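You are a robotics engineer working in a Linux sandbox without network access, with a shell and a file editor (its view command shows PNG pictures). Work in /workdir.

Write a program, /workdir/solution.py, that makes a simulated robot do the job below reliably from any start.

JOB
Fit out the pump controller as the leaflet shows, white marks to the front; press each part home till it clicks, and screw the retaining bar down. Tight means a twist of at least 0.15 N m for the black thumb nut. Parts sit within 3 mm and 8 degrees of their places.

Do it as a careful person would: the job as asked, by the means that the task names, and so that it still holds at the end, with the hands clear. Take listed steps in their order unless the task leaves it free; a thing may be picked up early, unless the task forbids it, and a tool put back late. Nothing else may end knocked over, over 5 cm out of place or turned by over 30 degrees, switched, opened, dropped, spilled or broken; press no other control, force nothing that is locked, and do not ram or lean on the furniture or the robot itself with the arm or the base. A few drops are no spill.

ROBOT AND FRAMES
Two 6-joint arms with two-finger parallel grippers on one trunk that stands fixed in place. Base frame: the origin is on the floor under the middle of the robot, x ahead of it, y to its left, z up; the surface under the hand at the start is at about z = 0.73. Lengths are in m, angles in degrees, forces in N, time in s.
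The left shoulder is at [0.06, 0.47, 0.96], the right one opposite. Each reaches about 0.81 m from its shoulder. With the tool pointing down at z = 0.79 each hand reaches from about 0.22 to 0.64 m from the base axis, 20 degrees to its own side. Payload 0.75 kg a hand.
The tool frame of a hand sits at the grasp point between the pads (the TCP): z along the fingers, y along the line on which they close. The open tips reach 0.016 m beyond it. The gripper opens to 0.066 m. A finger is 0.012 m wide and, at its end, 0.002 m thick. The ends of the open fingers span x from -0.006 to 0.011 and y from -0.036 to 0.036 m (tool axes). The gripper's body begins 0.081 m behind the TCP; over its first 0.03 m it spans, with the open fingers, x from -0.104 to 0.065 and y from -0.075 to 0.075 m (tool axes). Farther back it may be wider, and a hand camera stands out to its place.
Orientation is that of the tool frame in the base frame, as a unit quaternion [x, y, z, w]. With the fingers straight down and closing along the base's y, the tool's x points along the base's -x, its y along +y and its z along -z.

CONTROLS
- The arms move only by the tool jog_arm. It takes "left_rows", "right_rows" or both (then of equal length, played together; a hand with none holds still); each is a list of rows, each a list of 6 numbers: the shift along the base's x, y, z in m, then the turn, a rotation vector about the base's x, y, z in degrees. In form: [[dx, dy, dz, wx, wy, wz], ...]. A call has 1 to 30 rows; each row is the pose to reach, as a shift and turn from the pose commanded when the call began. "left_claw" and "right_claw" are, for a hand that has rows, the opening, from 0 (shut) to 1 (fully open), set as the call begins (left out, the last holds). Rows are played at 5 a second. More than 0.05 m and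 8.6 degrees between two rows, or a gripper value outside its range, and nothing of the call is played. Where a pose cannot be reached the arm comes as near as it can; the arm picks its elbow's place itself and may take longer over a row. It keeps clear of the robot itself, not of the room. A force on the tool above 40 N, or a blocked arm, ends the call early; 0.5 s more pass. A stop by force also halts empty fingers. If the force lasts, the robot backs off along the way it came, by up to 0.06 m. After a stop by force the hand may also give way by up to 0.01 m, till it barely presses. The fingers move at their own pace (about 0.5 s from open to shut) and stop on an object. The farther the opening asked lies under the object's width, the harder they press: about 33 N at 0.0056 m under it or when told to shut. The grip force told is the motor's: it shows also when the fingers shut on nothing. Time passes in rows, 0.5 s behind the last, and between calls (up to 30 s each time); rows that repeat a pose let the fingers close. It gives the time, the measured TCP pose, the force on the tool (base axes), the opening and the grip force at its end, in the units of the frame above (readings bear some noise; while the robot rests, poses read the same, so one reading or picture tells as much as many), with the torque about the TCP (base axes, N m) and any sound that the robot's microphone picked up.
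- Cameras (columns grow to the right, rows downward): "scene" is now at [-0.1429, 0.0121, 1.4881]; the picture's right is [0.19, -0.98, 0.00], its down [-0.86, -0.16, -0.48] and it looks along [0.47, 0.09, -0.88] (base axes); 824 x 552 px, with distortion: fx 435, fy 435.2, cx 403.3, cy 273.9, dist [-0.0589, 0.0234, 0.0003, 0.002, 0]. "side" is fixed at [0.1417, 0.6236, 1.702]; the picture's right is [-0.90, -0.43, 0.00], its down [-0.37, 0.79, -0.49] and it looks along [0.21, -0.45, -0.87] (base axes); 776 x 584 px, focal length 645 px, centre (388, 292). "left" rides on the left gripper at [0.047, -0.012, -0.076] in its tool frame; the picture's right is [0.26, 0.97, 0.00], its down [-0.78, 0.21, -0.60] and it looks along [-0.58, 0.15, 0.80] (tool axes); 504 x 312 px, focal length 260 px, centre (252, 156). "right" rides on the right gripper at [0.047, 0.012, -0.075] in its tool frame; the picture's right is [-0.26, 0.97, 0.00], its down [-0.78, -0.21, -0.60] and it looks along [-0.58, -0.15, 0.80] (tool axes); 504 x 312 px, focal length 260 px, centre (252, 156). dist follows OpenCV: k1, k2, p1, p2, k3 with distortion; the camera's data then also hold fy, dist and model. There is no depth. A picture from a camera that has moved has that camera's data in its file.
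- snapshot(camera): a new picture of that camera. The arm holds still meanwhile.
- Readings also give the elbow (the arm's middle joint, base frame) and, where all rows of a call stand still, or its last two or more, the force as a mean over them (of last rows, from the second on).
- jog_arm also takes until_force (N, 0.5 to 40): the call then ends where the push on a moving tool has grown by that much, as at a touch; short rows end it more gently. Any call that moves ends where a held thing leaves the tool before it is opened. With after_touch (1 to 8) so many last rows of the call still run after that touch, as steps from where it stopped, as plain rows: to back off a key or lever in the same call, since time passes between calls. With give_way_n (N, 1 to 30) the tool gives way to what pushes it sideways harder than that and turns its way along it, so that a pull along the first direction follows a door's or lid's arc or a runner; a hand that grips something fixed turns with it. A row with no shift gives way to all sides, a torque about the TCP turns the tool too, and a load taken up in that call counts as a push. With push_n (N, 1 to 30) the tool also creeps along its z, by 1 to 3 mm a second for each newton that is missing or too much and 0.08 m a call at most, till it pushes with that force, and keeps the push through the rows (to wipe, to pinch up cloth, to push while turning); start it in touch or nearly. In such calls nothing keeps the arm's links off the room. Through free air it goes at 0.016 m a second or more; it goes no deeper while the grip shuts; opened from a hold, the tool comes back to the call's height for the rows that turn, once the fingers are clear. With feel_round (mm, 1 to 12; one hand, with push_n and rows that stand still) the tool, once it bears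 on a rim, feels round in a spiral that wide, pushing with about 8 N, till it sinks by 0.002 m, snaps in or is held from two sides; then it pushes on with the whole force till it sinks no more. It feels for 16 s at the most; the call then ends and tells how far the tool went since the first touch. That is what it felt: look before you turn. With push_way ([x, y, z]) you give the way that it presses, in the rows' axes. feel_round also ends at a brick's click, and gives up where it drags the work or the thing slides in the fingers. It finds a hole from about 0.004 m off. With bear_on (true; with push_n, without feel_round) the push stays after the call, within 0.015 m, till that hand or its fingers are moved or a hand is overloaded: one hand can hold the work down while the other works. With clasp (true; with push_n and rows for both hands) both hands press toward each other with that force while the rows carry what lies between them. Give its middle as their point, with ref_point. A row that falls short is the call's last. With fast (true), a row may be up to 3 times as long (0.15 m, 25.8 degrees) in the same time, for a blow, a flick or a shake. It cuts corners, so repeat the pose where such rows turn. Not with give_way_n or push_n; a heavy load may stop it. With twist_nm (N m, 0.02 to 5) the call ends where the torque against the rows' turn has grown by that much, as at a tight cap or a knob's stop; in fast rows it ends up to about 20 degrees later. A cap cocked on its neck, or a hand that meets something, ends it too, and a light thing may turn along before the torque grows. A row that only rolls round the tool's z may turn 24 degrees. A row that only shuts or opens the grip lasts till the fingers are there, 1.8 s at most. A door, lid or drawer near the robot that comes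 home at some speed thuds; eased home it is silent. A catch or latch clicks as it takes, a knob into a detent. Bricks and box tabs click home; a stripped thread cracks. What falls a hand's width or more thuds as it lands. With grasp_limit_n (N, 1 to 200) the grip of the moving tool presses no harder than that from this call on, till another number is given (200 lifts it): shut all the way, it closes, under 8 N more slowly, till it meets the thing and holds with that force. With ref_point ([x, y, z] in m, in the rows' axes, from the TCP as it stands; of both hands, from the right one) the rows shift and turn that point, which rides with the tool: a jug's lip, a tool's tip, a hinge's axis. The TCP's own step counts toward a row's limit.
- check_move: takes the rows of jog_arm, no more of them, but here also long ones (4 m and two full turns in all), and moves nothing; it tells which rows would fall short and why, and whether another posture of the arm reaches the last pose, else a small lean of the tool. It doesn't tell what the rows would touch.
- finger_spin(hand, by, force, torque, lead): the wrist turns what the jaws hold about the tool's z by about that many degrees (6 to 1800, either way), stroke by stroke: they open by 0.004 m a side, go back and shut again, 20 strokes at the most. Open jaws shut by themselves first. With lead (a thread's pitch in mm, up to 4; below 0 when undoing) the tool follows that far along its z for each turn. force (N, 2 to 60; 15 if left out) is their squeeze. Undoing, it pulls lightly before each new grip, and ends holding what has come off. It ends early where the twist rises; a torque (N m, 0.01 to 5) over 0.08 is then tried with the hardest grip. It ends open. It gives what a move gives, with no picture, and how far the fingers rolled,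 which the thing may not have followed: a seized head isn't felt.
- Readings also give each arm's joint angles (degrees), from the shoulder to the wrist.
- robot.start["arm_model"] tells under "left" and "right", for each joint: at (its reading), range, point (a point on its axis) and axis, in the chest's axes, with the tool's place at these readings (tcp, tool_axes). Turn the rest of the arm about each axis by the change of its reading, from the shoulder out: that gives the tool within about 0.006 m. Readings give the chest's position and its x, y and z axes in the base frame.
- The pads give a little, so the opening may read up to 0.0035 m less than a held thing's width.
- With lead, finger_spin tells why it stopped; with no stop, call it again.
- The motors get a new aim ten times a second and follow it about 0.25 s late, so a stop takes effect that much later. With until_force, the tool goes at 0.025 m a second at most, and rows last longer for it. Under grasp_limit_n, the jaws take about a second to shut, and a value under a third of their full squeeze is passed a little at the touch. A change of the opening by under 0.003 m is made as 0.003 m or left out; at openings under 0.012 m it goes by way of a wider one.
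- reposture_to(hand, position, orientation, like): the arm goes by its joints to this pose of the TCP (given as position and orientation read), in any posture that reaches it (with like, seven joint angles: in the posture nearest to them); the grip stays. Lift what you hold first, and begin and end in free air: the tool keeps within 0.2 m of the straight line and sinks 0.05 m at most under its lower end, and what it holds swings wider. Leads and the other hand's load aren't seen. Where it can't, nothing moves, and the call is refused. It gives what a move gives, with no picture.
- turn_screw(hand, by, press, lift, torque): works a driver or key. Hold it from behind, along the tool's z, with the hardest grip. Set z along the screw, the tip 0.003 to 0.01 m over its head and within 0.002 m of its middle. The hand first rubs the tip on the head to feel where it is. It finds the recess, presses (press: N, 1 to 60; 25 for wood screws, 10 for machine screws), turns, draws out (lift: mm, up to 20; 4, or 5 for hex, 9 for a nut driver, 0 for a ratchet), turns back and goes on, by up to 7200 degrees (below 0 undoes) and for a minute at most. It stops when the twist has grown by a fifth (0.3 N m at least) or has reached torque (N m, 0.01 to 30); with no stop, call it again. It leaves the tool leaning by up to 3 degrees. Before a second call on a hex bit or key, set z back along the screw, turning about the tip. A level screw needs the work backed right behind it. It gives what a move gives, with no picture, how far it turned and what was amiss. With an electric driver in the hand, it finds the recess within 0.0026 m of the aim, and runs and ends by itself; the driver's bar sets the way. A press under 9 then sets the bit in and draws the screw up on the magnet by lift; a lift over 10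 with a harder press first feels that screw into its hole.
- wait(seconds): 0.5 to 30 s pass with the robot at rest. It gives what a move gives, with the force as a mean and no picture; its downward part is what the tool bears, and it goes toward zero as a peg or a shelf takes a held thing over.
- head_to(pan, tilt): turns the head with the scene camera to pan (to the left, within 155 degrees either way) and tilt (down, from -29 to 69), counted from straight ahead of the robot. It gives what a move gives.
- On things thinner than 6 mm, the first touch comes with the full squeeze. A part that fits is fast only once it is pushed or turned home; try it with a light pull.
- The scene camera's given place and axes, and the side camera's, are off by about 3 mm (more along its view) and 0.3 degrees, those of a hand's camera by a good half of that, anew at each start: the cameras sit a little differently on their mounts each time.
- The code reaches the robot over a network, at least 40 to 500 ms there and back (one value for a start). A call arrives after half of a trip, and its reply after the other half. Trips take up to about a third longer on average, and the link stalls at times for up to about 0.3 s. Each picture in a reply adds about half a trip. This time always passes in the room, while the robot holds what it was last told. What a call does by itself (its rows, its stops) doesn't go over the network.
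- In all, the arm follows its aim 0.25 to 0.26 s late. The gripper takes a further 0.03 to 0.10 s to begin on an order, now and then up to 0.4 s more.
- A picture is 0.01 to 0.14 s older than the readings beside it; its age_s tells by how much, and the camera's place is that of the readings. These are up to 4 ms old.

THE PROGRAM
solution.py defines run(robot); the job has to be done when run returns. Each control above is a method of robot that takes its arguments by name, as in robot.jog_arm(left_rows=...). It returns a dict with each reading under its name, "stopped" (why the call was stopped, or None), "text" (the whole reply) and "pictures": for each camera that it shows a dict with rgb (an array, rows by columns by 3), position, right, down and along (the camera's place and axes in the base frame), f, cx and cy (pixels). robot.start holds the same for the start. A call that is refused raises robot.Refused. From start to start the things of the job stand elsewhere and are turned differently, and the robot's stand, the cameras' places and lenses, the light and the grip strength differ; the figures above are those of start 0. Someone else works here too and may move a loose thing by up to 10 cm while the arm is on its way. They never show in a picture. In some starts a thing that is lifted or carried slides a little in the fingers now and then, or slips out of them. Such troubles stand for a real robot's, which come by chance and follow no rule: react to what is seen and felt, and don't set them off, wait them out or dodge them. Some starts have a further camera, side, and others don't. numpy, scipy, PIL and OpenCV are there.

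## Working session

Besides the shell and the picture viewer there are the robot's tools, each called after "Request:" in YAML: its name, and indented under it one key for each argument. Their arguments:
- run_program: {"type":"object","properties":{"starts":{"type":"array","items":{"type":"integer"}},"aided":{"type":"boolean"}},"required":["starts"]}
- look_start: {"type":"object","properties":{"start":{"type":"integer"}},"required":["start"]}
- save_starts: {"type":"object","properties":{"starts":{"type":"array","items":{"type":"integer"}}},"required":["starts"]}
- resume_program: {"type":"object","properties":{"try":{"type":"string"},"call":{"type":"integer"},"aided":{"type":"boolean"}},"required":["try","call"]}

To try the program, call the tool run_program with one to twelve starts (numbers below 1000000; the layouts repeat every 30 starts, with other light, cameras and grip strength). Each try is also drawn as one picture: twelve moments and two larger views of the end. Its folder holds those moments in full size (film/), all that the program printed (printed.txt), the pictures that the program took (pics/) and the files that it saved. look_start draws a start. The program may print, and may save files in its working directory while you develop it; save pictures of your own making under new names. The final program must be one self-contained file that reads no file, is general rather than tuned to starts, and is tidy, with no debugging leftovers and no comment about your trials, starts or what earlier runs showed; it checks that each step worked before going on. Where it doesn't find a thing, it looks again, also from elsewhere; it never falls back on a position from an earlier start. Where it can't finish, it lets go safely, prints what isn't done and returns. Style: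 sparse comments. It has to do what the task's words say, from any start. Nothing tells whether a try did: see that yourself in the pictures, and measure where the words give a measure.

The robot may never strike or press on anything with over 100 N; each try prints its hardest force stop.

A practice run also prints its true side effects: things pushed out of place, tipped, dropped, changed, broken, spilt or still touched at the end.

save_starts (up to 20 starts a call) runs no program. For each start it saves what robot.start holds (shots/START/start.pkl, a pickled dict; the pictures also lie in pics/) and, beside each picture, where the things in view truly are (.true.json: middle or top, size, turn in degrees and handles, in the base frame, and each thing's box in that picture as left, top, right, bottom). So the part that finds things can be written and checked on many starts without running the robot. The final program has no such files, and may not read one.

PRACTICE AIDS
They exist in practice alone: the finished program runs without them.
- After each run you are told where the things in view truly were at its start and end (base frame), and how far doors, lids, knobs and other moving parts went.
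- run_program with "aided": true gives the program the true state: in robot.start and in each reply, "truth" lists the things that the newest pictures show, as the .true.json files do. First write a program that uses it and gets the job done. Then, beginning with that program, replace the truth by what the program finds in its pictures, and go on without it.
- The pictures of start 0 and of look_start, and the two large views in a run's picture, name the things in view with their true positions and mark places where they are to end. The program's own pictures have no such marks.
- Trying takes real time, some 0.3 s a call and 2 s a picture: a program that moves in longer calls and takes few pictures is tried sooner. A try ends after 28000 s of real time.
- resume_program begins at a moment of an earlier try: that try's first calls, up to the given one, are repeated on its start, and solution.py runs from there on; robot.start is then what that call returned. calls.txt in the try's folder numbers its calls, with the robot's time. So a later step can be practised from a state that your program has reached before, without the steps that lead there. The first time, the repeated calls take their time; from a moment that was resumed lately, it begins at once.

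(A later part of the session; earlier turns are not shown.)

```bash
cd /workdir; cat src/parts.py src/find.py
```

```text
PAD_X, TIP = 3.8 * MM, 15.15 * MM
UPRIGHT, ON_FRONT, ON_BACK, ON_LEFT, ON_RIGHT, ON_TOP = np.eye(3), rot(Y, -90), rot(Y, 90), rot(X, -90), rot(X, 90), rot(X, 180)


class Kind:
    """A part's shape in its seated axes, the faces it may rest on with their oddness, and the ways to grip it."""

    def __init__(self, solids, centre, faces, grips, depths, yaws=np.arange(0, 360, 15), lift=.03, spare=.011, seat_tilt=22, likenesses=(0,), leans=(0,),
                 entry=.0083, drop=0, racked=False, tips=((0, 0, -8.3),), flips=(X, Y, Z)):
        self.model, self.centre, self.faces, self.yaws = Model(solids), np.array(centre) * MM, faces, yaws
        self.lift, self.spare, self.seat_tilt = lift, spare, seat_tilt
        self.goals = np.array([pose(R=rot(Z, yaw) @ rot(Y, lean)) for yaw in likenesses for lean in leans])
        liking = np.array([3 if R is UPRIGHT else odd == 0 for R, odd in faces])
        self.liking = liking / liking.sum()
        self.skin = self.model.skin(6)
        self.top = Z * self.model.high[:, 2].max()
        self.radius = norm(self.skin - self.centre).max()
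        self.flips = [pose(self.centre + .002 * Z, rot(axis, 180)) @ pose(-self.centre - .002 * Z) for axis in flips]
        self.highest = .011 if racked else entry - .001
        self.grips, self.depths, self.entry, self.drop, self.racked, self.tips = grips, depths, entry, drop, racked, np.array(tips) * MM

    def holds(self):
        """Tool poses in the part's axes, with the width gripped and a cost for each."""
        poses, widths, costs = [], [], []
        for axis, point, width, cost in self.grips:
            side, angle, depth = grid([-1, 1], np.arange(0, 360, 5), np.arange(len(self.depths)))
            y, z = np.outer(side, axis), rot(axis, angle) @ (X if axis is Z else -Z)
            T = pose(np.array(point) * MM, np.stack([np.cross(y, z), y, z], -1))
            T = T @ pose(np.outer(np.array(self.depths)[depth] * MM - TIP, Z) - PAD_X * X)
            free = self.model.distance(apply(T, hand_points((width + 4) * MM)), MM).min(-1) > 0
            poses += [T[free]]
            widths += [width * MM] * free.sum()
            from_behind = self.racked * (T[free, 0, 0] > 0)  # the hand's camera then hardly sees how a card is tilted
            costs += [cost + (depth[free] / (len(self.depths) - 1)) ** 2 * 2.5 + 1.5 * from_behind]
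        return np.concatenate(poses), np.array(widths), np.concatenate(costs)

    def aspects(self):
        """For many ways of looking at the part: the way, some points seen, their solids and their weights."""
        aspects = []
        for way in unit(rng.normal(size=(500, 3))):
            eye = self.centre + .27 * way
            rays = unit(np.cross(way, rng.uniform(-1, 1, (4000, 3))) * self.radius - .27 * way)
            depth, solid, _ = self.model.cast(eye, rays)
            hits = np.flatnonzero(solid >= 0)
            odds = np.bincount(solid[hits])[solid[hits]] ** -.5
            some = rng.choice(hits, 90, p=odds / odds.sum())
            aspects.append((way, (eye + rays[some] * depth[some, None]).astype('f4'), solid[some], np.full(90, odds.sum() / 90)))
        return [np.array(column) for column in zip(*aspects)]

    def opening(self, width):
        return min(width + self.spare, OPEN)

    def resting(self, R, place):
        """Poses turned by R with the centre over a place and the lowest point at its height."""
        corners = (self.model.corners - self.centre) @ np.swapaxes(R, -1, -2)
        return pose(place - R @ self.centre - corners[..., 2:].min(-2) * Z, R)


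def plug_kind(colour):
    solids = [box(-7.7, 7.7, -15.35, 15.35, 0, 17.6, colour), prism(keyed(0, 0, 4, 9, 12.05), -8.3, 0, colour),
              box(-8.2, -4.4, -14.7, 14.7, 11.4, 17.95, (215, 215, 215))]
    solids += [prism(disc(2.1, y, 2.5, 6), 16.6, 18, (200, 200, 200)) for y in (-11.45, -3.8, 3.8, 11.45)]
    faces = [(ON_FRONT, 0), (UPRIGHT, .02), (ON_BACK, .04), (ON_TOP, .05), (ON_LEFT, .05), (ON_RIGHT, .05)]
    return Kind(solids, (0, 0, 7.5), faces, [(Y, (0, 0, 9.5), 31, 0), (X, (0, 0, 9.5), 16, .5), (Z, (0, 0, 4.8), 26, 6)], (7, 5, 3))


def card_kind(colour):
    solids = [box(-50, 50, -.9, .9, 8, 88, (35, 80, 50)), box(-36, 20, -.9, .9, 0, 8, (150, 120, 40), weight=.5),
              box(-30, 21.8, -6.8, 6.8, 84.5, 105.8, colour), box(-30.4, -20.8, -7.4, 7.4, 92.2, 106.8, WHITE)]
    grips = [(Y, (x, 0, 96), 14, cost) for x, cost in ((-4, 0), (-13, .5), (9, .5))] + [(X, (-4.4, 0, 99), 52, 6)]
    return Kind(solids, (-1, 0, 58), [(rot(X, 86.2), 0), (rot(X, -86.2), 0)], grips, (9, 6), lift=.075, entry=.0537, racked=True,
                tips=[(-50, 0, 8), (50, 0, 8)], flips=[Z])


AMBER, STEEL = (185, 135, 60), (185, 185, 190)
RELAY = Kind([box(-10.2, 10.2, -13.75, 13.75, 5.1, 34.6, AMBER), box(-10.35, 10.35, -13.9, 13.9, 0, 5.1, BLACK),
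              prism(keyed(0, 0, 6.1, 7, 10.1), -8.2, 0, METAL), box(-10.6, -5, -8, 8, 29, 35.2, WHITE, weight=.5)], (0, 0, 15),
             [(ON_FRONT, 0), (UPRIGHT, .02), (ON_BACK, .04), (ON_TOP, .05), (ON_LEFT, .05), (ON_RIGHT, .05)],
             [(Y, (0, 0, 18), 28, 0), (X, (0, 0, 18), 21, .5), (Z, (0, 0, 13.2), 43, 6)], (8, 5.5, 3))
FINS = [box(-19.1, 28.2, y - 1, y + 1, *z, colour, weight) for y in np.linspace(-18.25, 18.25, 7)
        for z, colour, weight in (((44.5, 54.75), (140, 140, 145), .08), ((54.75, 54.85), (210, 210, 212), .25))]
SUPPLY = Kind([box(-28.75, 28.75, -19.5, 19.5, 0, 44.5, STEEL), prism(keyed(0, 0, 20, 9, 12), -8.2, 0, BLACK),
               box(-29.5, -20.9, -12.2, 12.2, 29.9, 45.2, WHITE, weight=.7)] + FINS, (0, 0, 24),
              [(ON_LEFT, 0), (UPRIGHT, .02), (ON_RIGHT, .02), (ON_FRONT, .05), (ON_BACK, .05), (ON_TOP, .05)],
              [(Y, (0, 0, 25), 40, 0), (X, (0, 0, 25), 58, 1)] + [(X, (0, y, z), 58, 5) for y in (-9, 9) for z in (13, 37)]
              + [(Z, (x, y, 27.4), 55, 7) for x in (-12, 0, 15) for y in (-18.5, 18.5)], (10, 6, 3))
BAR = Kind([box(-9, 9, -102, 102, 0, 8, (215, 215, 220))] + [prism(disc(0, y, 3.2, 8), -.05, 8.05, BLACK) for y in (-92, 92)], (0, 0, 4),
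           [(UPRIGHT, 0), (ON_FRONT, .05)], [(X, (0, y, 4), 18, (y / 30) ** 2) for y in range(-96, 97, 16)], (4.5, 3), np.arange(0, 180, 5),
           spare=.005, seat_tilt=40, likenesses=(0, 180), leans=(0, -3, 3, -6, 6), entry=.02, drop=.006,
           tips=[(0, -92, 0), (0, 92, 0)], flips=())
NUT = Kind([prism(disc(0, 0, 11.3, 20), 0, 13.7, (55, 55, 58)), prism(disc(0, 0, 2.7, 8), -.05, 13.75, (10, 10, 10))], (0, 0, 7),
           [(UPRIGHT, 0)] + [(rot(Z, a) @ ON_FRONT, .05) for a in range(0, 180, 15)],
           [(rot(Z, a) @ Y, (0, 0, 8), 23, 0) for a in range(0, 180, 15)], (5, 3), np.zeros(1), spare=.009, seat_tilt=25, entry=.012, drop=.004, tips=[(0, 0, 0)], flips=())


class Thing:
    """A part, where it belongs and what is known of where it is."""

    def __init__(self, name, kind, look, seat, stands=()):
        self.name, self.kind, self.look, self.seat, self.stands = name, kind, look, pose(np.array(seat) * MM), stands
        self.pose, self.rough, self.merit, self.votes = None, True, 0, np.zeros(1 + len(kind.flips))
        self.last_seen, self.ruled_out, self.stops, self.shunned, self.doubts = None, [], [], [], 0
        self.sure = .95 if look == 'grey' else .75  # plain grey is easily mistaken, so its fit has to be better
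        self.lean, self.drift, self.placed, self.caught, self.done = pose(), 0, False, False, False

    @property
    def centre(self):
        return apply(self.pose, self.kind.centre)


def kit():
    """The parts in the order of the leaflet."""
    rack = [pose(np.array([25, y, 0]) * MM, rot(Z, yaw)) for y in RACK_Y for yaw in (0, 180)]
    return ([Thing(name + ' plug', plug_kind(colour), name, (-55, y, RIM)) for (name, colour), y in zip(PLUGS.items(), (-75, -135))]
            + [Thing(name + ' relay', RELAY, 'amber', (x, -142, RIM)) for name, x in (('rear', 52.2), ('front', 0))]
            + [Thing('supply module', SUPPLY, 'steel', (28.1, -80, RIM))]
            + [Thing(name + ' card', card_kind(colour), 'card', (0, SLOT_Y[name], 26), rack) for name, colour in CARDS.items()]
            + [Thing('retaining bar', BAR, 'bar', (38, 64, POST_TOP), [pose([-.105, .31, .0118])])]
            + [Thing(name + ' thumb nut', NUT, 'black', (x, y, POST_TOP + 8)) for name, (x, y) in zip(('left', 'right'), POSTS)])


TABLE_Z = .73


def find_frame(pic):
    """The frame's pose in the base frame and how well it fits, from a picture of the scene camera."""
    x, y = np.meshgrid(np.arange(.1, .9, .004), np.arange(-.7, .7, .004), indexing='ij')
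    px = pic.pixels(apply(inv(pic.told), np.stack([x, y, x * 0 + TABLE_Z + .034], -1)))
    r, g, b = np.moveaxis(pic.sample(px, pic.rgb).astype('f4'), -1, 0)
    green = ((g > 1.25 * r + 4) & (g > 1.12 * b + 4) & pic.shows(px)).astype('f4')
    u, v = np.meshgrid(*[np.arange(-.2, .201, .004)] * 2, indexing='ij')
    guesses = []
    for yaw in range(-45, 46, 5):
        out = (np.abs(np.stack([u, v], -1) @ rot(Z, yaw)[:2, :2]) - [.075, .165]).max(-1)
        match = cv2.filter2D(green, -1, (1. * (out < .02) - 2 * (out < .02) * (out > 0)).astype('f4'), borderType=cv2.BORDER_CONSTANT)
        guesses.append((match.max(), yaw, x.flat[match.argmax()], y.flat[match.argmax()]))
    fits = [best_fit(pic, [(FIXED, inv(pic.told) @ pose([x, y, TABLE_Z + .01], rot(Z, yaw)))], doubt([15, 15, 5], [.3, .3, 3]))
            for _, yaw, x, y in sorted(guesses)[-2:]]
    fit = max(fits, key=lambda f: f.score)
    T = pic.told @ fit.pose
    return pose(T[:3, 3], rot(Z, np.arctan2(T[1, 0], T[0, 0]) / DEG)), fit.score


def seen_from(camera, things):
    return [(model, inv(camera) @ T) for model, T in things]


class Map:
    """A placed picture seen from above, to find where it shows more than the known things."""
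    CELL = 2 * MM

    def __init__(self, pic):
        x, y = np.meshgrid(np.arange(-.24, .21, self.CELL), np.arange(-.56, .56, self.CELL), indexing='ij')
        self.pic, self.points = pic, np.stack([x, y, x * 0 + .012], -1)
        q = apply(inv(pic.place), self.points)
        self.px = pic.pixels(q)
        shown = pic.shows(self.px) & (q[..., 2] > .02)
        due = np.zeros(q.shape, 'f4')
        due[shown] = np.nan_to_num(np.vstack([trace([(pic.fixed, inv(pic.place))], rays)[1] for rays in np.array_split(unit(q[shown]), 8)]))
        tone = np.log(pic.sample(self.px, cv2.GaussianBlur(pic.rgb.astype('f4'), (0, 0), .7)) + 20) - pic.cast
        self.strange = shown * np.clip(norm(tone - np.log(due + 20)) / .5 - 1, 0, .3)
        for colour in BLUE, TABLE, GREEN:
            ground = cv2.erode(np.all(due == colour, -1).astype('u1'), np.ones((3, 3))) > 0
            if ground.any():
                off = tone - np.median(tone[ground], 0)
                around = np.where(ground[..., None], off, rng.normal(size=tone.shape) * .3)
                off -= (cv2.medianBlur(np.clip(around * 128 + 128, 0, 255).astype('u1'), 61) - 128.) / 128
                light = off.mean(-1)
                self.strange[ground] = np.clip(np.hypot(norm(off - light[..., None]) / .11, light / .28) - .6, 0, 1)[ground]
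        self.strange[(np.abs(y - .064) < .11) & (np.abs(x - .03) < .11)] *= .3
        r, g, b = np.moveaxis(tone, -1, 0)
        green, amber, dark, pale = (np.clip(value + .5, 0, 1) for value in (
            (g - np.maximum(r, b) - .18) / .15, (r - b - .6) / .25, (4.7 - tone.max(-1)) / .2, (.27 - np.abs(r - b - .03)) / .15))
        plain = pale * (1 - green)
        self.looks = {'green': (green, 9, .5), 'amber': (amber, 11, .3), 'grey': (plain * (1 - dark), 9, 1.2),
                      'steel': ((1 - green) * (1 - amber) * (1 - .3 * dark), 26, .2), 'black': (dark * plain, 8, 1.2),
                      'card': (1 - plain * (1 - dark), 38, .3), 'bar': (plain * (1 - dark), 60, 0)}

    def blobs(self, look, others, last_seen):
        """The likeliest places of a part with this look."""
        share, radius, apart = self.looks[look]
        share = share * self.strange
        for other in others:
            share = share * (self.pic.sample(self.px, self.pic.cover(other.kind.model, inv(self.pic.place) @ other.pose, 2).astype('u1')) == 0)
        inner, outer = (cv2.GaussianBlur(share.astype('f4'), (0, 0), k * radius * MM / self.CELL) for k in (.55, 1.4))
        match = (inner - apart * outer) * np.clip(1.2 - (np.abs(self.points[..., :2] - [-.03, 0]) - [.165, .44]).max(-1) / .1, .3, 1)
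        tops = np.flatnonzero((match > .06) & (match == cv2.dilate(match, np.ones((radius + 1,) * 2))))
        if last_seen is not None:
            match *= 1 + (norm(self.points - last_seen) < .12)
        return self.points.reshape(-1, 3)[tops[np.argsort(-match.flat[tops])]]


def colour_cast(pic, things):
    """How much brighter each colour of the picture is than that of the model, as a logarithm."""
    px = np.c_[tuple(grid(*[np.linspace(4, n - 5, 40) for n in pic.size]))]
    px = px[pic.shows(px)]
    due = trace(seen_from(pic.place, things), pic.rays(px))[1]
    ground = np.all(due == BLUE, 1) | np.all(due == GREEN, 1)
    return np.median(np.log((pic.sample(px, pic.rgb)[ground] + 20.) / (due[ground] + 20)), 0) if ground.sum() > 25 else np.zeros(3)


def at_centre(kind, T, shift, turn):
    """A covariance in a part's own axes from deviations along and about the board's axes at its centre."""
    return carried(inv(T) @ pose(apply(T, kind.centre)), doubt(shift, turn))


def grounded(pic, kind, T):
    """The pose moved along the line of sight until the part touches the fixed things."""
    poses = shifted(T, np.outer(np.arange(-15, 15, .25) * MM, unit(apply(T, kind.centre) - pic.place[:3, 3])))
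    touching = pic.fixed.distance(apply(poses, kind.skin), MM).min(1) < -.1 * MM
    return poses[touching.argmax() if touching.any() else -1]


def suits(tone, colour):
    """How far tones (logarithms) suit a colour, whatever the shading."""
    off = tone - np.log(colour + 20)
    light = off.mean(-1)
    return np.exp(-.5 * (norm(off - light[..., None]) / .25) ** 2 - .5 * ((light + .15) / .5) ** 4)


def surface(pic, things):
    """The rays, the tones and the due colours of some pixels that show the first thing."""
    px = np.argwhere(pic.cover(*things[0], 0) & ~pic.hidden)[:, ::-1]
    px = px[::len(px) // 900 + 1]
    _, due, _, thing = trace(things, pic.rays(px))
    return pic.rays(px[thing == 0]), np.log(pic.sample(px[thing == 0], pic.rgb) + 20.) - pic.cast, due[thing == 0]


def colour_match(pic, things):
    """How far the visible surfaces of the first thing have their colours."""
    _, tones, due = surface(pic, things)
    if len(due) < 20:
        return 0
    _, which, counts = np.unique(due, axis=0, return_inverse=True, return_counts=True)
    return np.average(suits(tones, due), weights=counts[which.ravel()] ** -.6)


def stands_out(pic, things):
    """Tells whether the first thing suits the picture's colours clearly better than what lies behind it."""
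    rays, tones, due = surface(pic, things)
    return len(due) > 20 and np.mean(suits(tones, due) - suits(tones, np.nan_to_num(trace(things[1:], rays)[1], nan=200))) > .25


def seen_through(pic, things):
    """How well those edges of the fixed things show that the first thing would hide."""
    edges = Outline(pic, things[1:], most=2500)
    weights = edges.weights * (trace(things, pic.rays(edges.px))[3] == 0)
    return weights.any() and pull(*edges.peaks(pic, 2), 0 * weights, .8)[1] @ weights / (weights.sum() + 10)


def part_fit(pic, kind, T, others, spread, spans=None, odd=0):
    """The fit of a part near a pose on the board, with a merit from its edges and its colours."""
    things = seen_from(pic.place, [(kind.model, T)] + others)
    fit = Fit(pic, things, spread, spans=spans) if spans else best_fit(pic, things, spread)
    fit.on_board, fit.colour = pic.place @ fit.pose, colour_match(pic, [(kind.model, fit.pose)] + things[1:])
    sunk = -pic.fixed.distance(apply(fit.on_board, kind.skin), MM).min() / MM
    fit.merit = fit.score + .5 * fit.colour - .003 * fit.surprise - odd - .04 * np.clip(sunk - 1, 0, 8)
    return fit


def rest_fit(pic, kind, T, others):
    """The fit of a part near a pose: standing in the rack, lying as flat as that, or leaning on something."""
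    def fit_near(T, spread, *options):
        return part_fit(pic, kind, T, others, spread + carried(inv(T), pic.spread), *options)

    if kind.racked and T[2, 2] > .9:
        return fit_near(T, doubt([2, .6, .5], [2, .5, .8]))
    flat = fit_near(T, at_centre(kind, T, [3, 3, .3], [.5, .5, 10]), (7, 4, 2.5, 2))
    T = grounded(pic, kind, fit_near(T, at_centre(kind, T, 3, [7, 7, 10]), (7, 4, 2.5)).on_board)
    return max(flat, fit_near(T, at_centre(kind, T, [2, 2, .3], 4), (3, 2), .04), key=lambda f: f.merit)


def refit(pic, kind, T, others):
    """The best fit of a part within a few mm, level, of a pose."""
    return part_fit(pic, kind, T, others, at_centre(kind, T, [2.8, 2.8, .5], [1, 1, 3]) + carried(inv(T), pic.spread))


def flipped_fits(pic, kind, T, others):
    """The fits of a part that lies as T does, but the other way round."""
    lowest = apply(T, kind.model.corners)[:, 2].min()
    return [refit(pic, kind, shifted(T @ flip, Z * (lowest - apply(T @ flip, kind.model.corners)[:, 2].min())), others) for flip in kind.flips]


def right_way(votes, fits):
    """Of a fit and its flipped ones, the one that this and earlier pictures speak for, with the votes counted from it."""
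    votes = votes + [fit.merit for fit in fits]
    best = votes.argmax()
    return fits[best], np.maximum(votes - votes[best], -.6)[np.arange(len(fits)) ^ best]


def locate(pic, kind, point, others):
    """The best fit of a part that is seen about at a point, in any of its resting poses."""
    camera = inv(pic.place)
    place = np.r_[point[:2], max(.5 - GROUND.cast(np.r_[point[:2], .5], -Z[None])[0][0], -.01)]
    blur = float(np.clip(np.round(.0018 * pic.f[0] / norm(apply(camera, place))), 2, 4))
    shifts = np.c_[tuple(grid(*[np.arange(-7, 8) * np.clip(kind.radius / 15, .002, .004)] * 2, [0]))]
    guesses = []
    for R, odd in kind.faces:
        poses = kind.resting(rot(Z, kind.yaws) @ R, place)
        sight = pic.place[:3, 3] - place
        for T in shifted(poses, sight * [1, 1, 0] * (apply(poses[0], kind.centre)[2] - point[2]) / sight[2]):
            edges = Outline(pic, seen_from(pic.place, [(kind.model, T), (GROUND, pose())]), most=60)
            if len(edges.px) > 20:
                px = pic.pixels(apply(camera @ T, edges.points)[:, None] + shifts @ camera[:3, :3].T)
                step = edges.across[:, None] * blur
                r = edges.response(pic.sample(px + step, pic.blurred(blur)) - pic.sample(px - step, pic.blurred(blur)))
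                score = edges.weights @ np.where(pic.shows(px), r / (r + 25), .15) / edges.weights.sum()
                guesses.append((score.max() - odd / 2, odd, shifted(T, shifts[score.argmax()])))
    fits = [(rest_fit(pic, kind, T, others), odd) for _, odd, T in sorted(guesses, key=lambda g: -g[0])[:10]]
    return max(fits, key=lambda f: f[0].merit - f[1], default=[None])[0]


def read_rack(pic, cards):
    """Gives each card the place in the rack, and the way round, whose colours suit it best."""
    stands = cards[0].stands
    suits = np.array([[max(colour_match(pic, seen_from(pic.place, [(card.kind.model, T @ pose(R=rot(X, lean))), (FIXED, pose())]
                                                       + [(card.kind.model, S) for S in stands[::2] if gap_between(S, T)[0] > 1]))
                           for lean in (-1.5, 1.5)) for T in stands] for card in cards]).reshape(len(cards), -1, 2)
    for card, slot in zip(*linear_sum_assignment(-suits.max(2))):
        cards[card].pose = stands[2 * slot + suits[card, slot].argmax()]
```

```bash
cd /workdir; cat src/fallen.py src/base.py
```

```text
class Witness:
    """A placed picture that tells how much better a part, in some poses, explains its colours than the known things do."""

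    def __init__(self, pic, kind, others):
        self.pic, self.kind = pic, kind
        px = np.stack(np.meshgrid(*[np.arange(0, n, 2) for n in pic.size]), -1)
        parts = [trace(seen_from(pic.place, others), rays)[:2] for rays in np.array_split(pic.rays(px.reshape(-1, 2)), 8)]
        depth, due = (np.concatenate(part) for part in zip(*parts))
        tone = np.log(pic.sample(px, cv2.GaussianBlur(pic.rgb.astype('f4'), (0, 0), .8)) + 20) - pic.cast
        known = cv2.dilate(np.nan_to_num(suits(tone, due.reshape(tone.shape)), nan=1), np.ones((2, 2)))
        self.gains = np.array([np.log((suits(tone, colour) + .1) / (known + .1)) * pic.shows(px) for colour in kind.model.colours], 'f4')
        self.depth = depth.reshape(known.shape)

    def gain(self, q, solid, gains):
        i, j = (np.clip(np.rint(k / 2), 0, n - 1).astype('i4') for k, n in zip(self.pic.pixels(q).T[::-1], self.depth.shape))
        return gains[solid, i.T, j.T] * (norm(q) < self.depth[i.T, j.T] + .004)

    def spots(self, points, solid):
        """How much the picture speaks for a solid of the part being at each of some points."""
        return self.gain(apply(inv(self.pic.place), points), solid, cv2.GaussianBlur(np.maximum(self.gains[solid], 0), (0, 0), 2)[None].repeat(solid + 1, 0))

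    def support(self, T):
        ways, points, solids, weights = self.kind.aspects
        T = inv(self.pic.place) @ T
        view = (np.einsum('nk,nkj->nj', -apply(T, self.kind.centre), T[:, :3, :3]) @ ways.T).argmax(1)
        return (self.gain(apply(T.astype('f4'), points[view]), solids[view], self.gains) * weights[view]).sum(1)


def rough_poses(witnesses, kind, near):
    """Different poses, of any tilt, that best explain the colours of some pictures."""
    anchor = np.array(kind.grips[0][1]) * MM
    solid = kind.model.cast(anchor + Y, -Y[None])[1][0]
    points = near + np.c_[tuple(grid(*[np.arange(-.16, .16, .005)] * 2, np.arange(0, .19, .005)))]
    odds = np.sum([np.sqrt(w.spots(points, solid)) for w in witnesses], 0) ** 8 + 1e-9
    T = pose(points[rng.choice(len(points), 40000, p=odds / odds.sum(dtype='f8'))], Rotation.random(40000, rng).as_matrix())

    def support(T):
        T = T @ pose(-anchor)
        sunk = np.maximum(-.012 - apply(T, kind.model.corners)[..., 2].min(-1), 0)
        return np.concatenate([sum(w.support(some) for w in witnesses) for some in np.array_split(T, len(T) // 4000 + 1)]) - sunk / MM

    score = support(T)
    for count, size in (400, 1), (300, .7), (200, .5), (120, .35), (80, .25), (80, .15):
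        T = T[np.argsort(-score)[:count], None] @ screw(rng.normal(size=(count, 40, 6)) * np.repeat([5 * MM, 14 * DEG], 3) * size * (np.arange(40) > 0)[:, None])
        score = support(T.reshape(-1, 4, 4)).reshape(count, -1)
        T, score = T[np.arange(count), score.argmax(1)], score.max(1)
    chosen = []
    for S in T[np.argsort(-score)] @ pose(-anchor):
        if all(norm(apply(S, kind.model.corners) - apply(other, kind.model.corners)).max() > .15 * kind.radius for other in chosen):
            chosen.append(S)
    return chosen[:12]


def joint_fit(pics, kind, T, others):
    """The merit and the pose of a part fitted to some pictures one after the other."""
    for shift, turn, spans in (2, 3, None), (1, 1.5, (3, 2)):
        spread, merits, weights = at_centre(kind, T, shift, turn), [], []
        for pic in pics:
            fit = part_fit(pic, kind, T, others, spread + carried(inv(T), pic.spread), spans)
            T, spread = fit.on_board, inv(inv(spread) + inv(fit.noise + carried(inv(T), pic.spread)))
            merits.append(fit.merit)
            weights.append(np.sqrt(fit.length + 1))
    through = np.mean([seen_through(pic, seen_from(pic.place, [(kind.model, T)] + others)) for pic in pics])
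    return np.average(merits, weights=weights) - max(through - .25, 0), T


def fallen_pose(pics, kind, near, others):
    """The merit and the pose of a part that has fallen near a point and may lie anyhow."""
    poses = rough_poses([Witness(pic, kind, others) for pic in pics], kind, near)
    fits = [joint_fit(pics, kind, T, others) for T in poses]
    best = max(fits, key=lambda f: f[0])[1]
    return max(fits + [joint_fit(pics, kind, best @ flip, others) for flip in kind.flips], key=lambda f: f[0])


PARK = {'left': pose([.27, .44, 1.08], DOWN), 'right': pose([.25, -.56, 1.08], DOWN)}
BODY = Model([box(-300, 193, -700, 700, 600, 848, BLACK)] + [prism(disc(60, y, 128, 8), 848, 995, BLACK) for y in (-470, 470)], 500)
AROUND = Model([box(210, 450, 0, 460, -10, 260, WHITE), box(205, 450, -310, 0, -10, 125, WHITE, 0),
                box(215, 450, -700, -310, -10, 50, WHITE, 0), box(-600, 600, 600, 700, -10, 900, WHITE, 0),
                box(215, 600, -1200, -645, -10, 900, WHITE, 0)])
LEANS = np.unique((lambda az, lean, roll: rot(Z, az) @ rot(Y, lean) @ rot(Z, roll - az) @ DOWN)(
    *grid(np.arange(0, 360, 30), [0, 15, 30, 45], np.arange(0, 360, 22.5))).round(9), axis=0)


def facing(way, weight):
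    """A cost of tool poses that is low where the hand's camera looks this way."""
    return lambda T: -weight * T[:, :3, :3] @ unit([-.3, 0, 1]) @ unit(way)


class Bench:
    """The two arms and what is known of the things on the board."""

    def __init__(self, robot):
        self.robot, self.base, self.things = robot, pose(), kit()
        self.arms = {hand: Arm(robot, hand) for hand in HANDS}
        self.busy = None
        self.frame, self.frame_doubt, self.assembly, self.fixed = pose(), np.zeros((6, 6)), FRAME, FIXED

    def rebuild(self):
        """Models the frame with the parts that are home in it, by itself and with the board."""
        self.assembly = Model(FRAME.solids + [s for t in self.things if t.done for s in solids_at(t.kind.model, inv(self.frame) @ t.seat, .5)])
        self.fixed = Model(BOARD.solids + solids_at(self.assembly, self.frame))

    def known(self, but=None):
        return [(t.kind.model, t.pose) for t in self.things if t.pose is not None and not t.done and t is not but]

    def scenery(self, but=None):
        held = [(arm.thing.kind.model, arm.tool @ arm.grasp) for arm in self.arms.values() if arm.thing not in (None, but)]
        return [(self.fixed, pose())] + self.known(but) + held

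    def room(self, but=None):
        return Room([(self.fixed, pose()), (AROUND, pose()), (BODY, self.base)] + self.known(but))

    def set_up(self):
        for hand, arm in self.arms.items():
            arm.reposture(solve(hand, PARK[hand]))
        for pan, tilt in (self.robot.start['head pan, tilt'], (0, 52), (25, 55), (-25, 55)):
            self.robot.head_to(pan=pan, tilt=tilt)
            frame, score = find_frame(Picture(self.robot.snapshot(camera='scene')['pictures']['scene']))
            if score > .4:
                break
        else:
            raise Trouble('the controller frame was not found')
        self.base = inv(frame)
        for hand, arm in self.arms.items():
            arm.sense = Sense(hand, self.base, arm.sense.mount)
        pic = self.overview()
        read_rack(pic, [t for t in self.things if t.look == 'card'])
        self.seek(pic, [t for t in self.things if t.look != 'grey'])

    def overview(self, frame_doubt=0):
        """A picture from the head, with both arms out of the way; it also finds a frame that may be so many mm off."""
        self.use(None)
        pic = Picture(self.robot.snapshot(camera='scene')['pictures']['scene'])
        pic.place = self.base @ pic.told
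        pic.spread = carried(pic.place, doubt(4, .4))
        pic.hidden = pic.cover(BODY, inv(pic.place) @ shifted(self.base, [-.013, 0, -.013]), 0)
        if frame_doubt:
            self.doubt_frame(frame_doubt)
            self.follow_frame(pic)
            self.doubt_frame(1.5)
        fit = best_fit(pic, seen_from(pic.place, self.scenery()), pic.spread)
        pic.place, pic.spread, pic.fixed = inv(fit.pose), doubt(.5, .1), self.fixed
        pic.cast = colour_cast(pic, self.scenery())
        return pic

    def use(self, arm):
        """Parks the other arm; at its first use an arm takes its bearings from the frame."""
        if self.busy not in (None, arm):
            self.busy.travel(self.base @ PARK[self.busy.hand], self.room())
        self.busy = arm
        if arm and len(arm.sense.seen) < 2:
            side = 1 if arm.hand == 'left' else -1
            for point, distance in ((-.04, .14 * side, .05), .15), ((-.06, .17 * side, .03), .11):
                self.view(arm, np.array(point), distance, margin=.025)
                self.look(arm)

    def look(self, arm):
        """A picture from the hand, placed on the board by the fixed things that it shows."""
        for _ in range(2):
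            pic = arm.snap()
            if self.frame_doubt[0, 0] > (.45 * MM) ** 2:
                self.follow_frame(pic)
            fit = best_fit(pic, seen_from(pic.place, self.scenery()), pic.spread)
            if fit.score > .36 or fit.length < 600 or self.frame_doubt[0, 0] > (6 * MM) ** 2:
                break
            self.doubt_frame(6)
        pic.placed = fit.score > .42 and fit.length > 250 and fit.surprise < 25
        if pic.placed:
            arm.sense.learn(arm.q, inv(fit.measured), fit.noise)
            pic.place, pic.spread = arm.tool @ arm.sense.mount, inv(inv(pic.spread) + fit.knowledge)
        pic.fit, pic.fixed, pic.cast = fit, self.fixed, colour_cast(pic, self.scenery())
        return pic

    def doubt_frame(self, mm):
        """The frame stands loose on the board, and a push may shift it."""
        self.frame_doubt = self.frame_doubt + doubt([mm, mm, 0], [0, 0, .3 * mm])

    def follow_frame(self, pic):
        frame, rest = (self.assembly, self.frame), self.scenery()[1:]
        place, spread = pic.place, pic.spread
        fit = best_fit(pic, seen_from(place, [(BOARD, pose()), frame] + rest), spread)
        if fit.score > .45 and fit.length > 150 and fit.surprise < 12:
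            place, spread = inv(fit.pose), inv(inv(spread) + fit.knowledge)
        spread = carried(inv(self.frame), spread) + self.frame_doubt
        fit = best_fit(pic, seen_from(place, [frame, (BOARD, pose())] + rest), spread, keep=3)
        self.frame_fit = fit
        if fit.score > .42 and fit.length > 250:
            gain = self.frame_doubt @ inv(spread + fit.noise)
            move = self.frame @ screw(gain @ unscrew(inv(self.frame) @ place @ fit.measured)) @ inv(self.frame)
            self.frame, self.frame_doubt = move @ self.frame, self.frame_doubt - gain @ self.frame_doubt
            for thing in self.things:
                thing.seat = move @ thing.seat
                if thing.placed:
                    thing.pose = move @ thing.pose
            self.rebuild()

    def view(self, arm, point, distance, wish=facing(-Z, 100), margin=.012):
        """Goes to where the hand's camera sees a point between the finger tips."""
        T = pose(point - distance * (LEANS @ [-.15 if distance < .16 else -.35, 0, 1]), LEANS)
        T = T[arm.slack(T) > 3]
        cost = np.abs(arm.sense.joints(T) - arm.q).max(1) / DEG * .3 + wish(T)
        self.go_to_any(arm, T[np.argsort(cost)], self.room(), margin)
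        if arm.gap < .045 and arm.clearance(arm.tool, self.room(), OPEN) > .004:
            arm.claw(OPEN)

    def go_to_any(self, arm, goals, room, margin):
        """Goes to the first of some poses that is free and has a free way to it."""
        free = (goal for some in np.array_split(goals, len(goals) // 20 + 1) if len(some)
                for goal in some[arm.clearance(some, room, load=arm.load, within=margin + MM) > margin])
        for goal in itertools.islice(free, 4):
            with contextlib.suppress(Trouble):
                arm.travel(goal, room)
                return goal
        raise Trouble('the %s hand cannot get there' % arm.hand)

    def nearest_arm(self, point):
        """The arm in use, unless the other is much nearer."""
        return min(self.arms.values(), key=lambda arm: max(norm(apply(self.base, SHOULDER[arm.hand]) - point), .62) - .02 * (arm is self.busy))

    def seek(self, pic, things):
        """Gives the missing ones of these things a rough pose if the picture shows them."""
        plan = Map(pic)
        for thing in sorted((t for t in things if t.pose is None), key=lambda t: -t.kind.radius):
            others = [t for t in self.things if t.pose is not None]

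            def is_new(point):
                return all(norm((point - q)[:2]) > .015 for q in thing.ruled_out + [t.centre for t in others])

            fits = [rest_fit(pic, thing.kind, T, self.scenery()) for T in thing.stands if is_new(apply(T, thing.kind.centre))]
            fits = [fit for fit in fits if fit.merit > .6]
            for point in [p for p in plan.blobs(thing.look, others, thing.last_seen) if is_new(p)][:4]:
                if max([fit.merit for fit in fits], default=0) < .85:
                    fit = locate(pic, thing.kind, point, self.scenery())
                    fits += [fit] if fit and fit.merit > .68 and is_new(apply(fit.on_board, thing.kind.centre)) else []
            if fits:
                thing.pose, thing.rough, thing.votes = max(fits, key=lambda f: f.merit).on_board, True, 0 * thing.votes

    def confirm(self, pic, thing, least=.62):
        """Fits a thing anew in a near picture; tells whether it is there. A flat view that shows a change leaves it rough."""
        kind, T, others = thing.kind, thing.pose, self.scenery(thing)
        flat = unit(thing.centre - pic.place[:3, 3])[2] > -.65 and not thing.rough
        on_stand = any(gap_between(T, S)[0] < 4 for S in thing.stands)
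        stay = part_fit(pic, kind, T, others, at_centre(kind, T, [1.5, 1.5, .4], [.7, .7, 3]) + carried(inv(T), pic.spread))
        trust = .15 * (1 + thing.doubts) if flat else .04 * (not thing.rough or on_stand)

        def best(*fits):
            return max(filter(None, fits), key=lambda f: f.merit + trust * (f is stay))

        fit = best(stay, rest_fit(pic, kind, T, others))
        if not on_stand and (thing.rough or fit.merit < thing.merit - .15):
            fit = best(fit, locate(pic, kind, thing.centre, others))
        if not on_stand and not flat:
            fit = best(fit, refit(pic, kind, fit.on_board, others))
        unlike = np.max(gap_between(T @ np.array([pose()] + kind.flips), fit.on_board), 0)
        votes = thing.votes[np.arange(len(unlike)) ^ unlike.argmin()] * (unlike.min() < 20)
        if not flat:
            fit, votes = right_way(votes, [fit] + flipped_fits(pic, kind, fit.on_board, others))
        self.last_fit = fit
        things = seen_from(pic.place, [(kind.model, fit.on_board)] + others)
        if not on_stand and seen_through(pic, things) > .4:
            return False
        least = max(least - .12 * stands_out(pic, things), .62)
        stays = fit is stay and trust and min(fit.score - .28, fit.merit - .5) > -.1 * thing.doubts * flat
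        if flat and not stays:
            thing.rough, thing.doubts = True, thing.doubts + 1
            if fit.merit > least:
                thing.pose, thing.votes = fit.on_board, votes
        elif stays or (fit.merit > least and fit.score > .27):
            thing.pose, thing.votes, thing.rough, thing.merit = fit.on_board, votes, False, fit.merit
        else:
            return False
        return True

    def inspect(self, thing, least):
        """Looks at a roughly known thing from near by, and at others in the same picture."""
        arm = self.nearest_arm(thing.centre)
        self.use(arm)
        self.view(arm, thing.centre, .06 + 1.1 * thing.kind.radius)
        pic = self.look(arm)
        for other in self.things:
            if other is not thing and other.pose is not None and other.rough and not other.stands:
                q = apply(inv(pic.place) @ other.pose, other.kind.skin)
                if norm(q).max() < .2 and pic.shows(pic.pixels(q)).all():
                    self.confirm(pic, other, other.sure + .1)
        self.check(pic, thing, least)

    def check(self, pic, thing, least=.62):
        """Tells whether a thing is surely about where it was; if it is gone, seeks it in the rest of the picture."""
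        if self.confirm(pic, thing, least):
            return not thing.rough
        self.rule_out(thing)
        self.seek(pic, [thing])
        return False

    def rule_out(self, thing):
        if thing.rough:
            thing.ruled_out.append(thing.centre)
        if not thing.rough or thing.doubts:
            thing.last_seen = thing.centre * [1, 1, 0]
        thing.pose = None

    def pursue(self, thing, pic, least):
        """Inspects the places where a thing may be, by what is known or by a picture; tells whether it was found."""
        for _ in range(5):
            if thing.pose is None and pic:
                self.seek(pic, [thing])
            if thing.pose is None or not thing.rough:
                break
            try:
                self.inspect(thing, least)
            except Trouble:
                self.rule_out(thing)
        return thing.pose is not None and not thing.rough

    def look_over(self, point):
        """A picture of the board round a point from a hand, or of all of it from the head."""
        if point is None:
            return self.overview()
        arm = self.nearest_arm(point)
        self.use(arm)
        with contextlib.suppress(Trouble):
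            self.view(arm, point, .18)
            return self.look(arm)

    def comb(self, thing):
        """Seeks a thing that may lie anyhow, near where it was last seen, in pictures from several sides."""
        size, arm, pics = min(thing.kind.radius, .07), self.nearest_arm(thing.last_seen), []
        self.use(arm)
        for way in (0, 0, -1), (0, .6, -1), (.6, 0, -1), (0, -.6, -1):
            with contextlib.suppress(Trouble):
                self.view(arm, thing.last_seen + Z * size / 2, .145 + size, facing(way, 300))
                pics.append(self.look(arm))
        merit, T = fallen_pose(pics, thing.kind, thing.last_seen, self.scenery()) if pics else (0, None)
        self.combed = merit, T
        if merit > thing.sure - .2:
            thing.pose, thing.rough, thing.merit, thing.votes = T, merit < thing.sure - .05, merit, 0 * thing.votes

    def find(self, thing):
        """Makes sure where a thing is, looking from the head and from the hands as needed."""
        lookouts = [np.array([x, y, 0]) for y in np.arange(-.42, .43, .12) for x in (-.15, -.04, .08)]
        if thing.last_seen is not None:
            lookouts.sort(key=lambda point: norm(point - thing.last_seen))
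        for least, points in (thing.sure, [None]), (thing.sure - .12, [None] + lookouts):
            thing.ruled_out = []
            if not self.pursue(thing, None, least) and thing.last_seen is not None:
                self.comb(thing)
            if self.pursue(thing, None, least) or any(self.pursue(thing, self.look_over(point), least) for point in points):
                thing.ruled_out = []
                return
        raise Trouble('the %s was not found' % thing.name)
```

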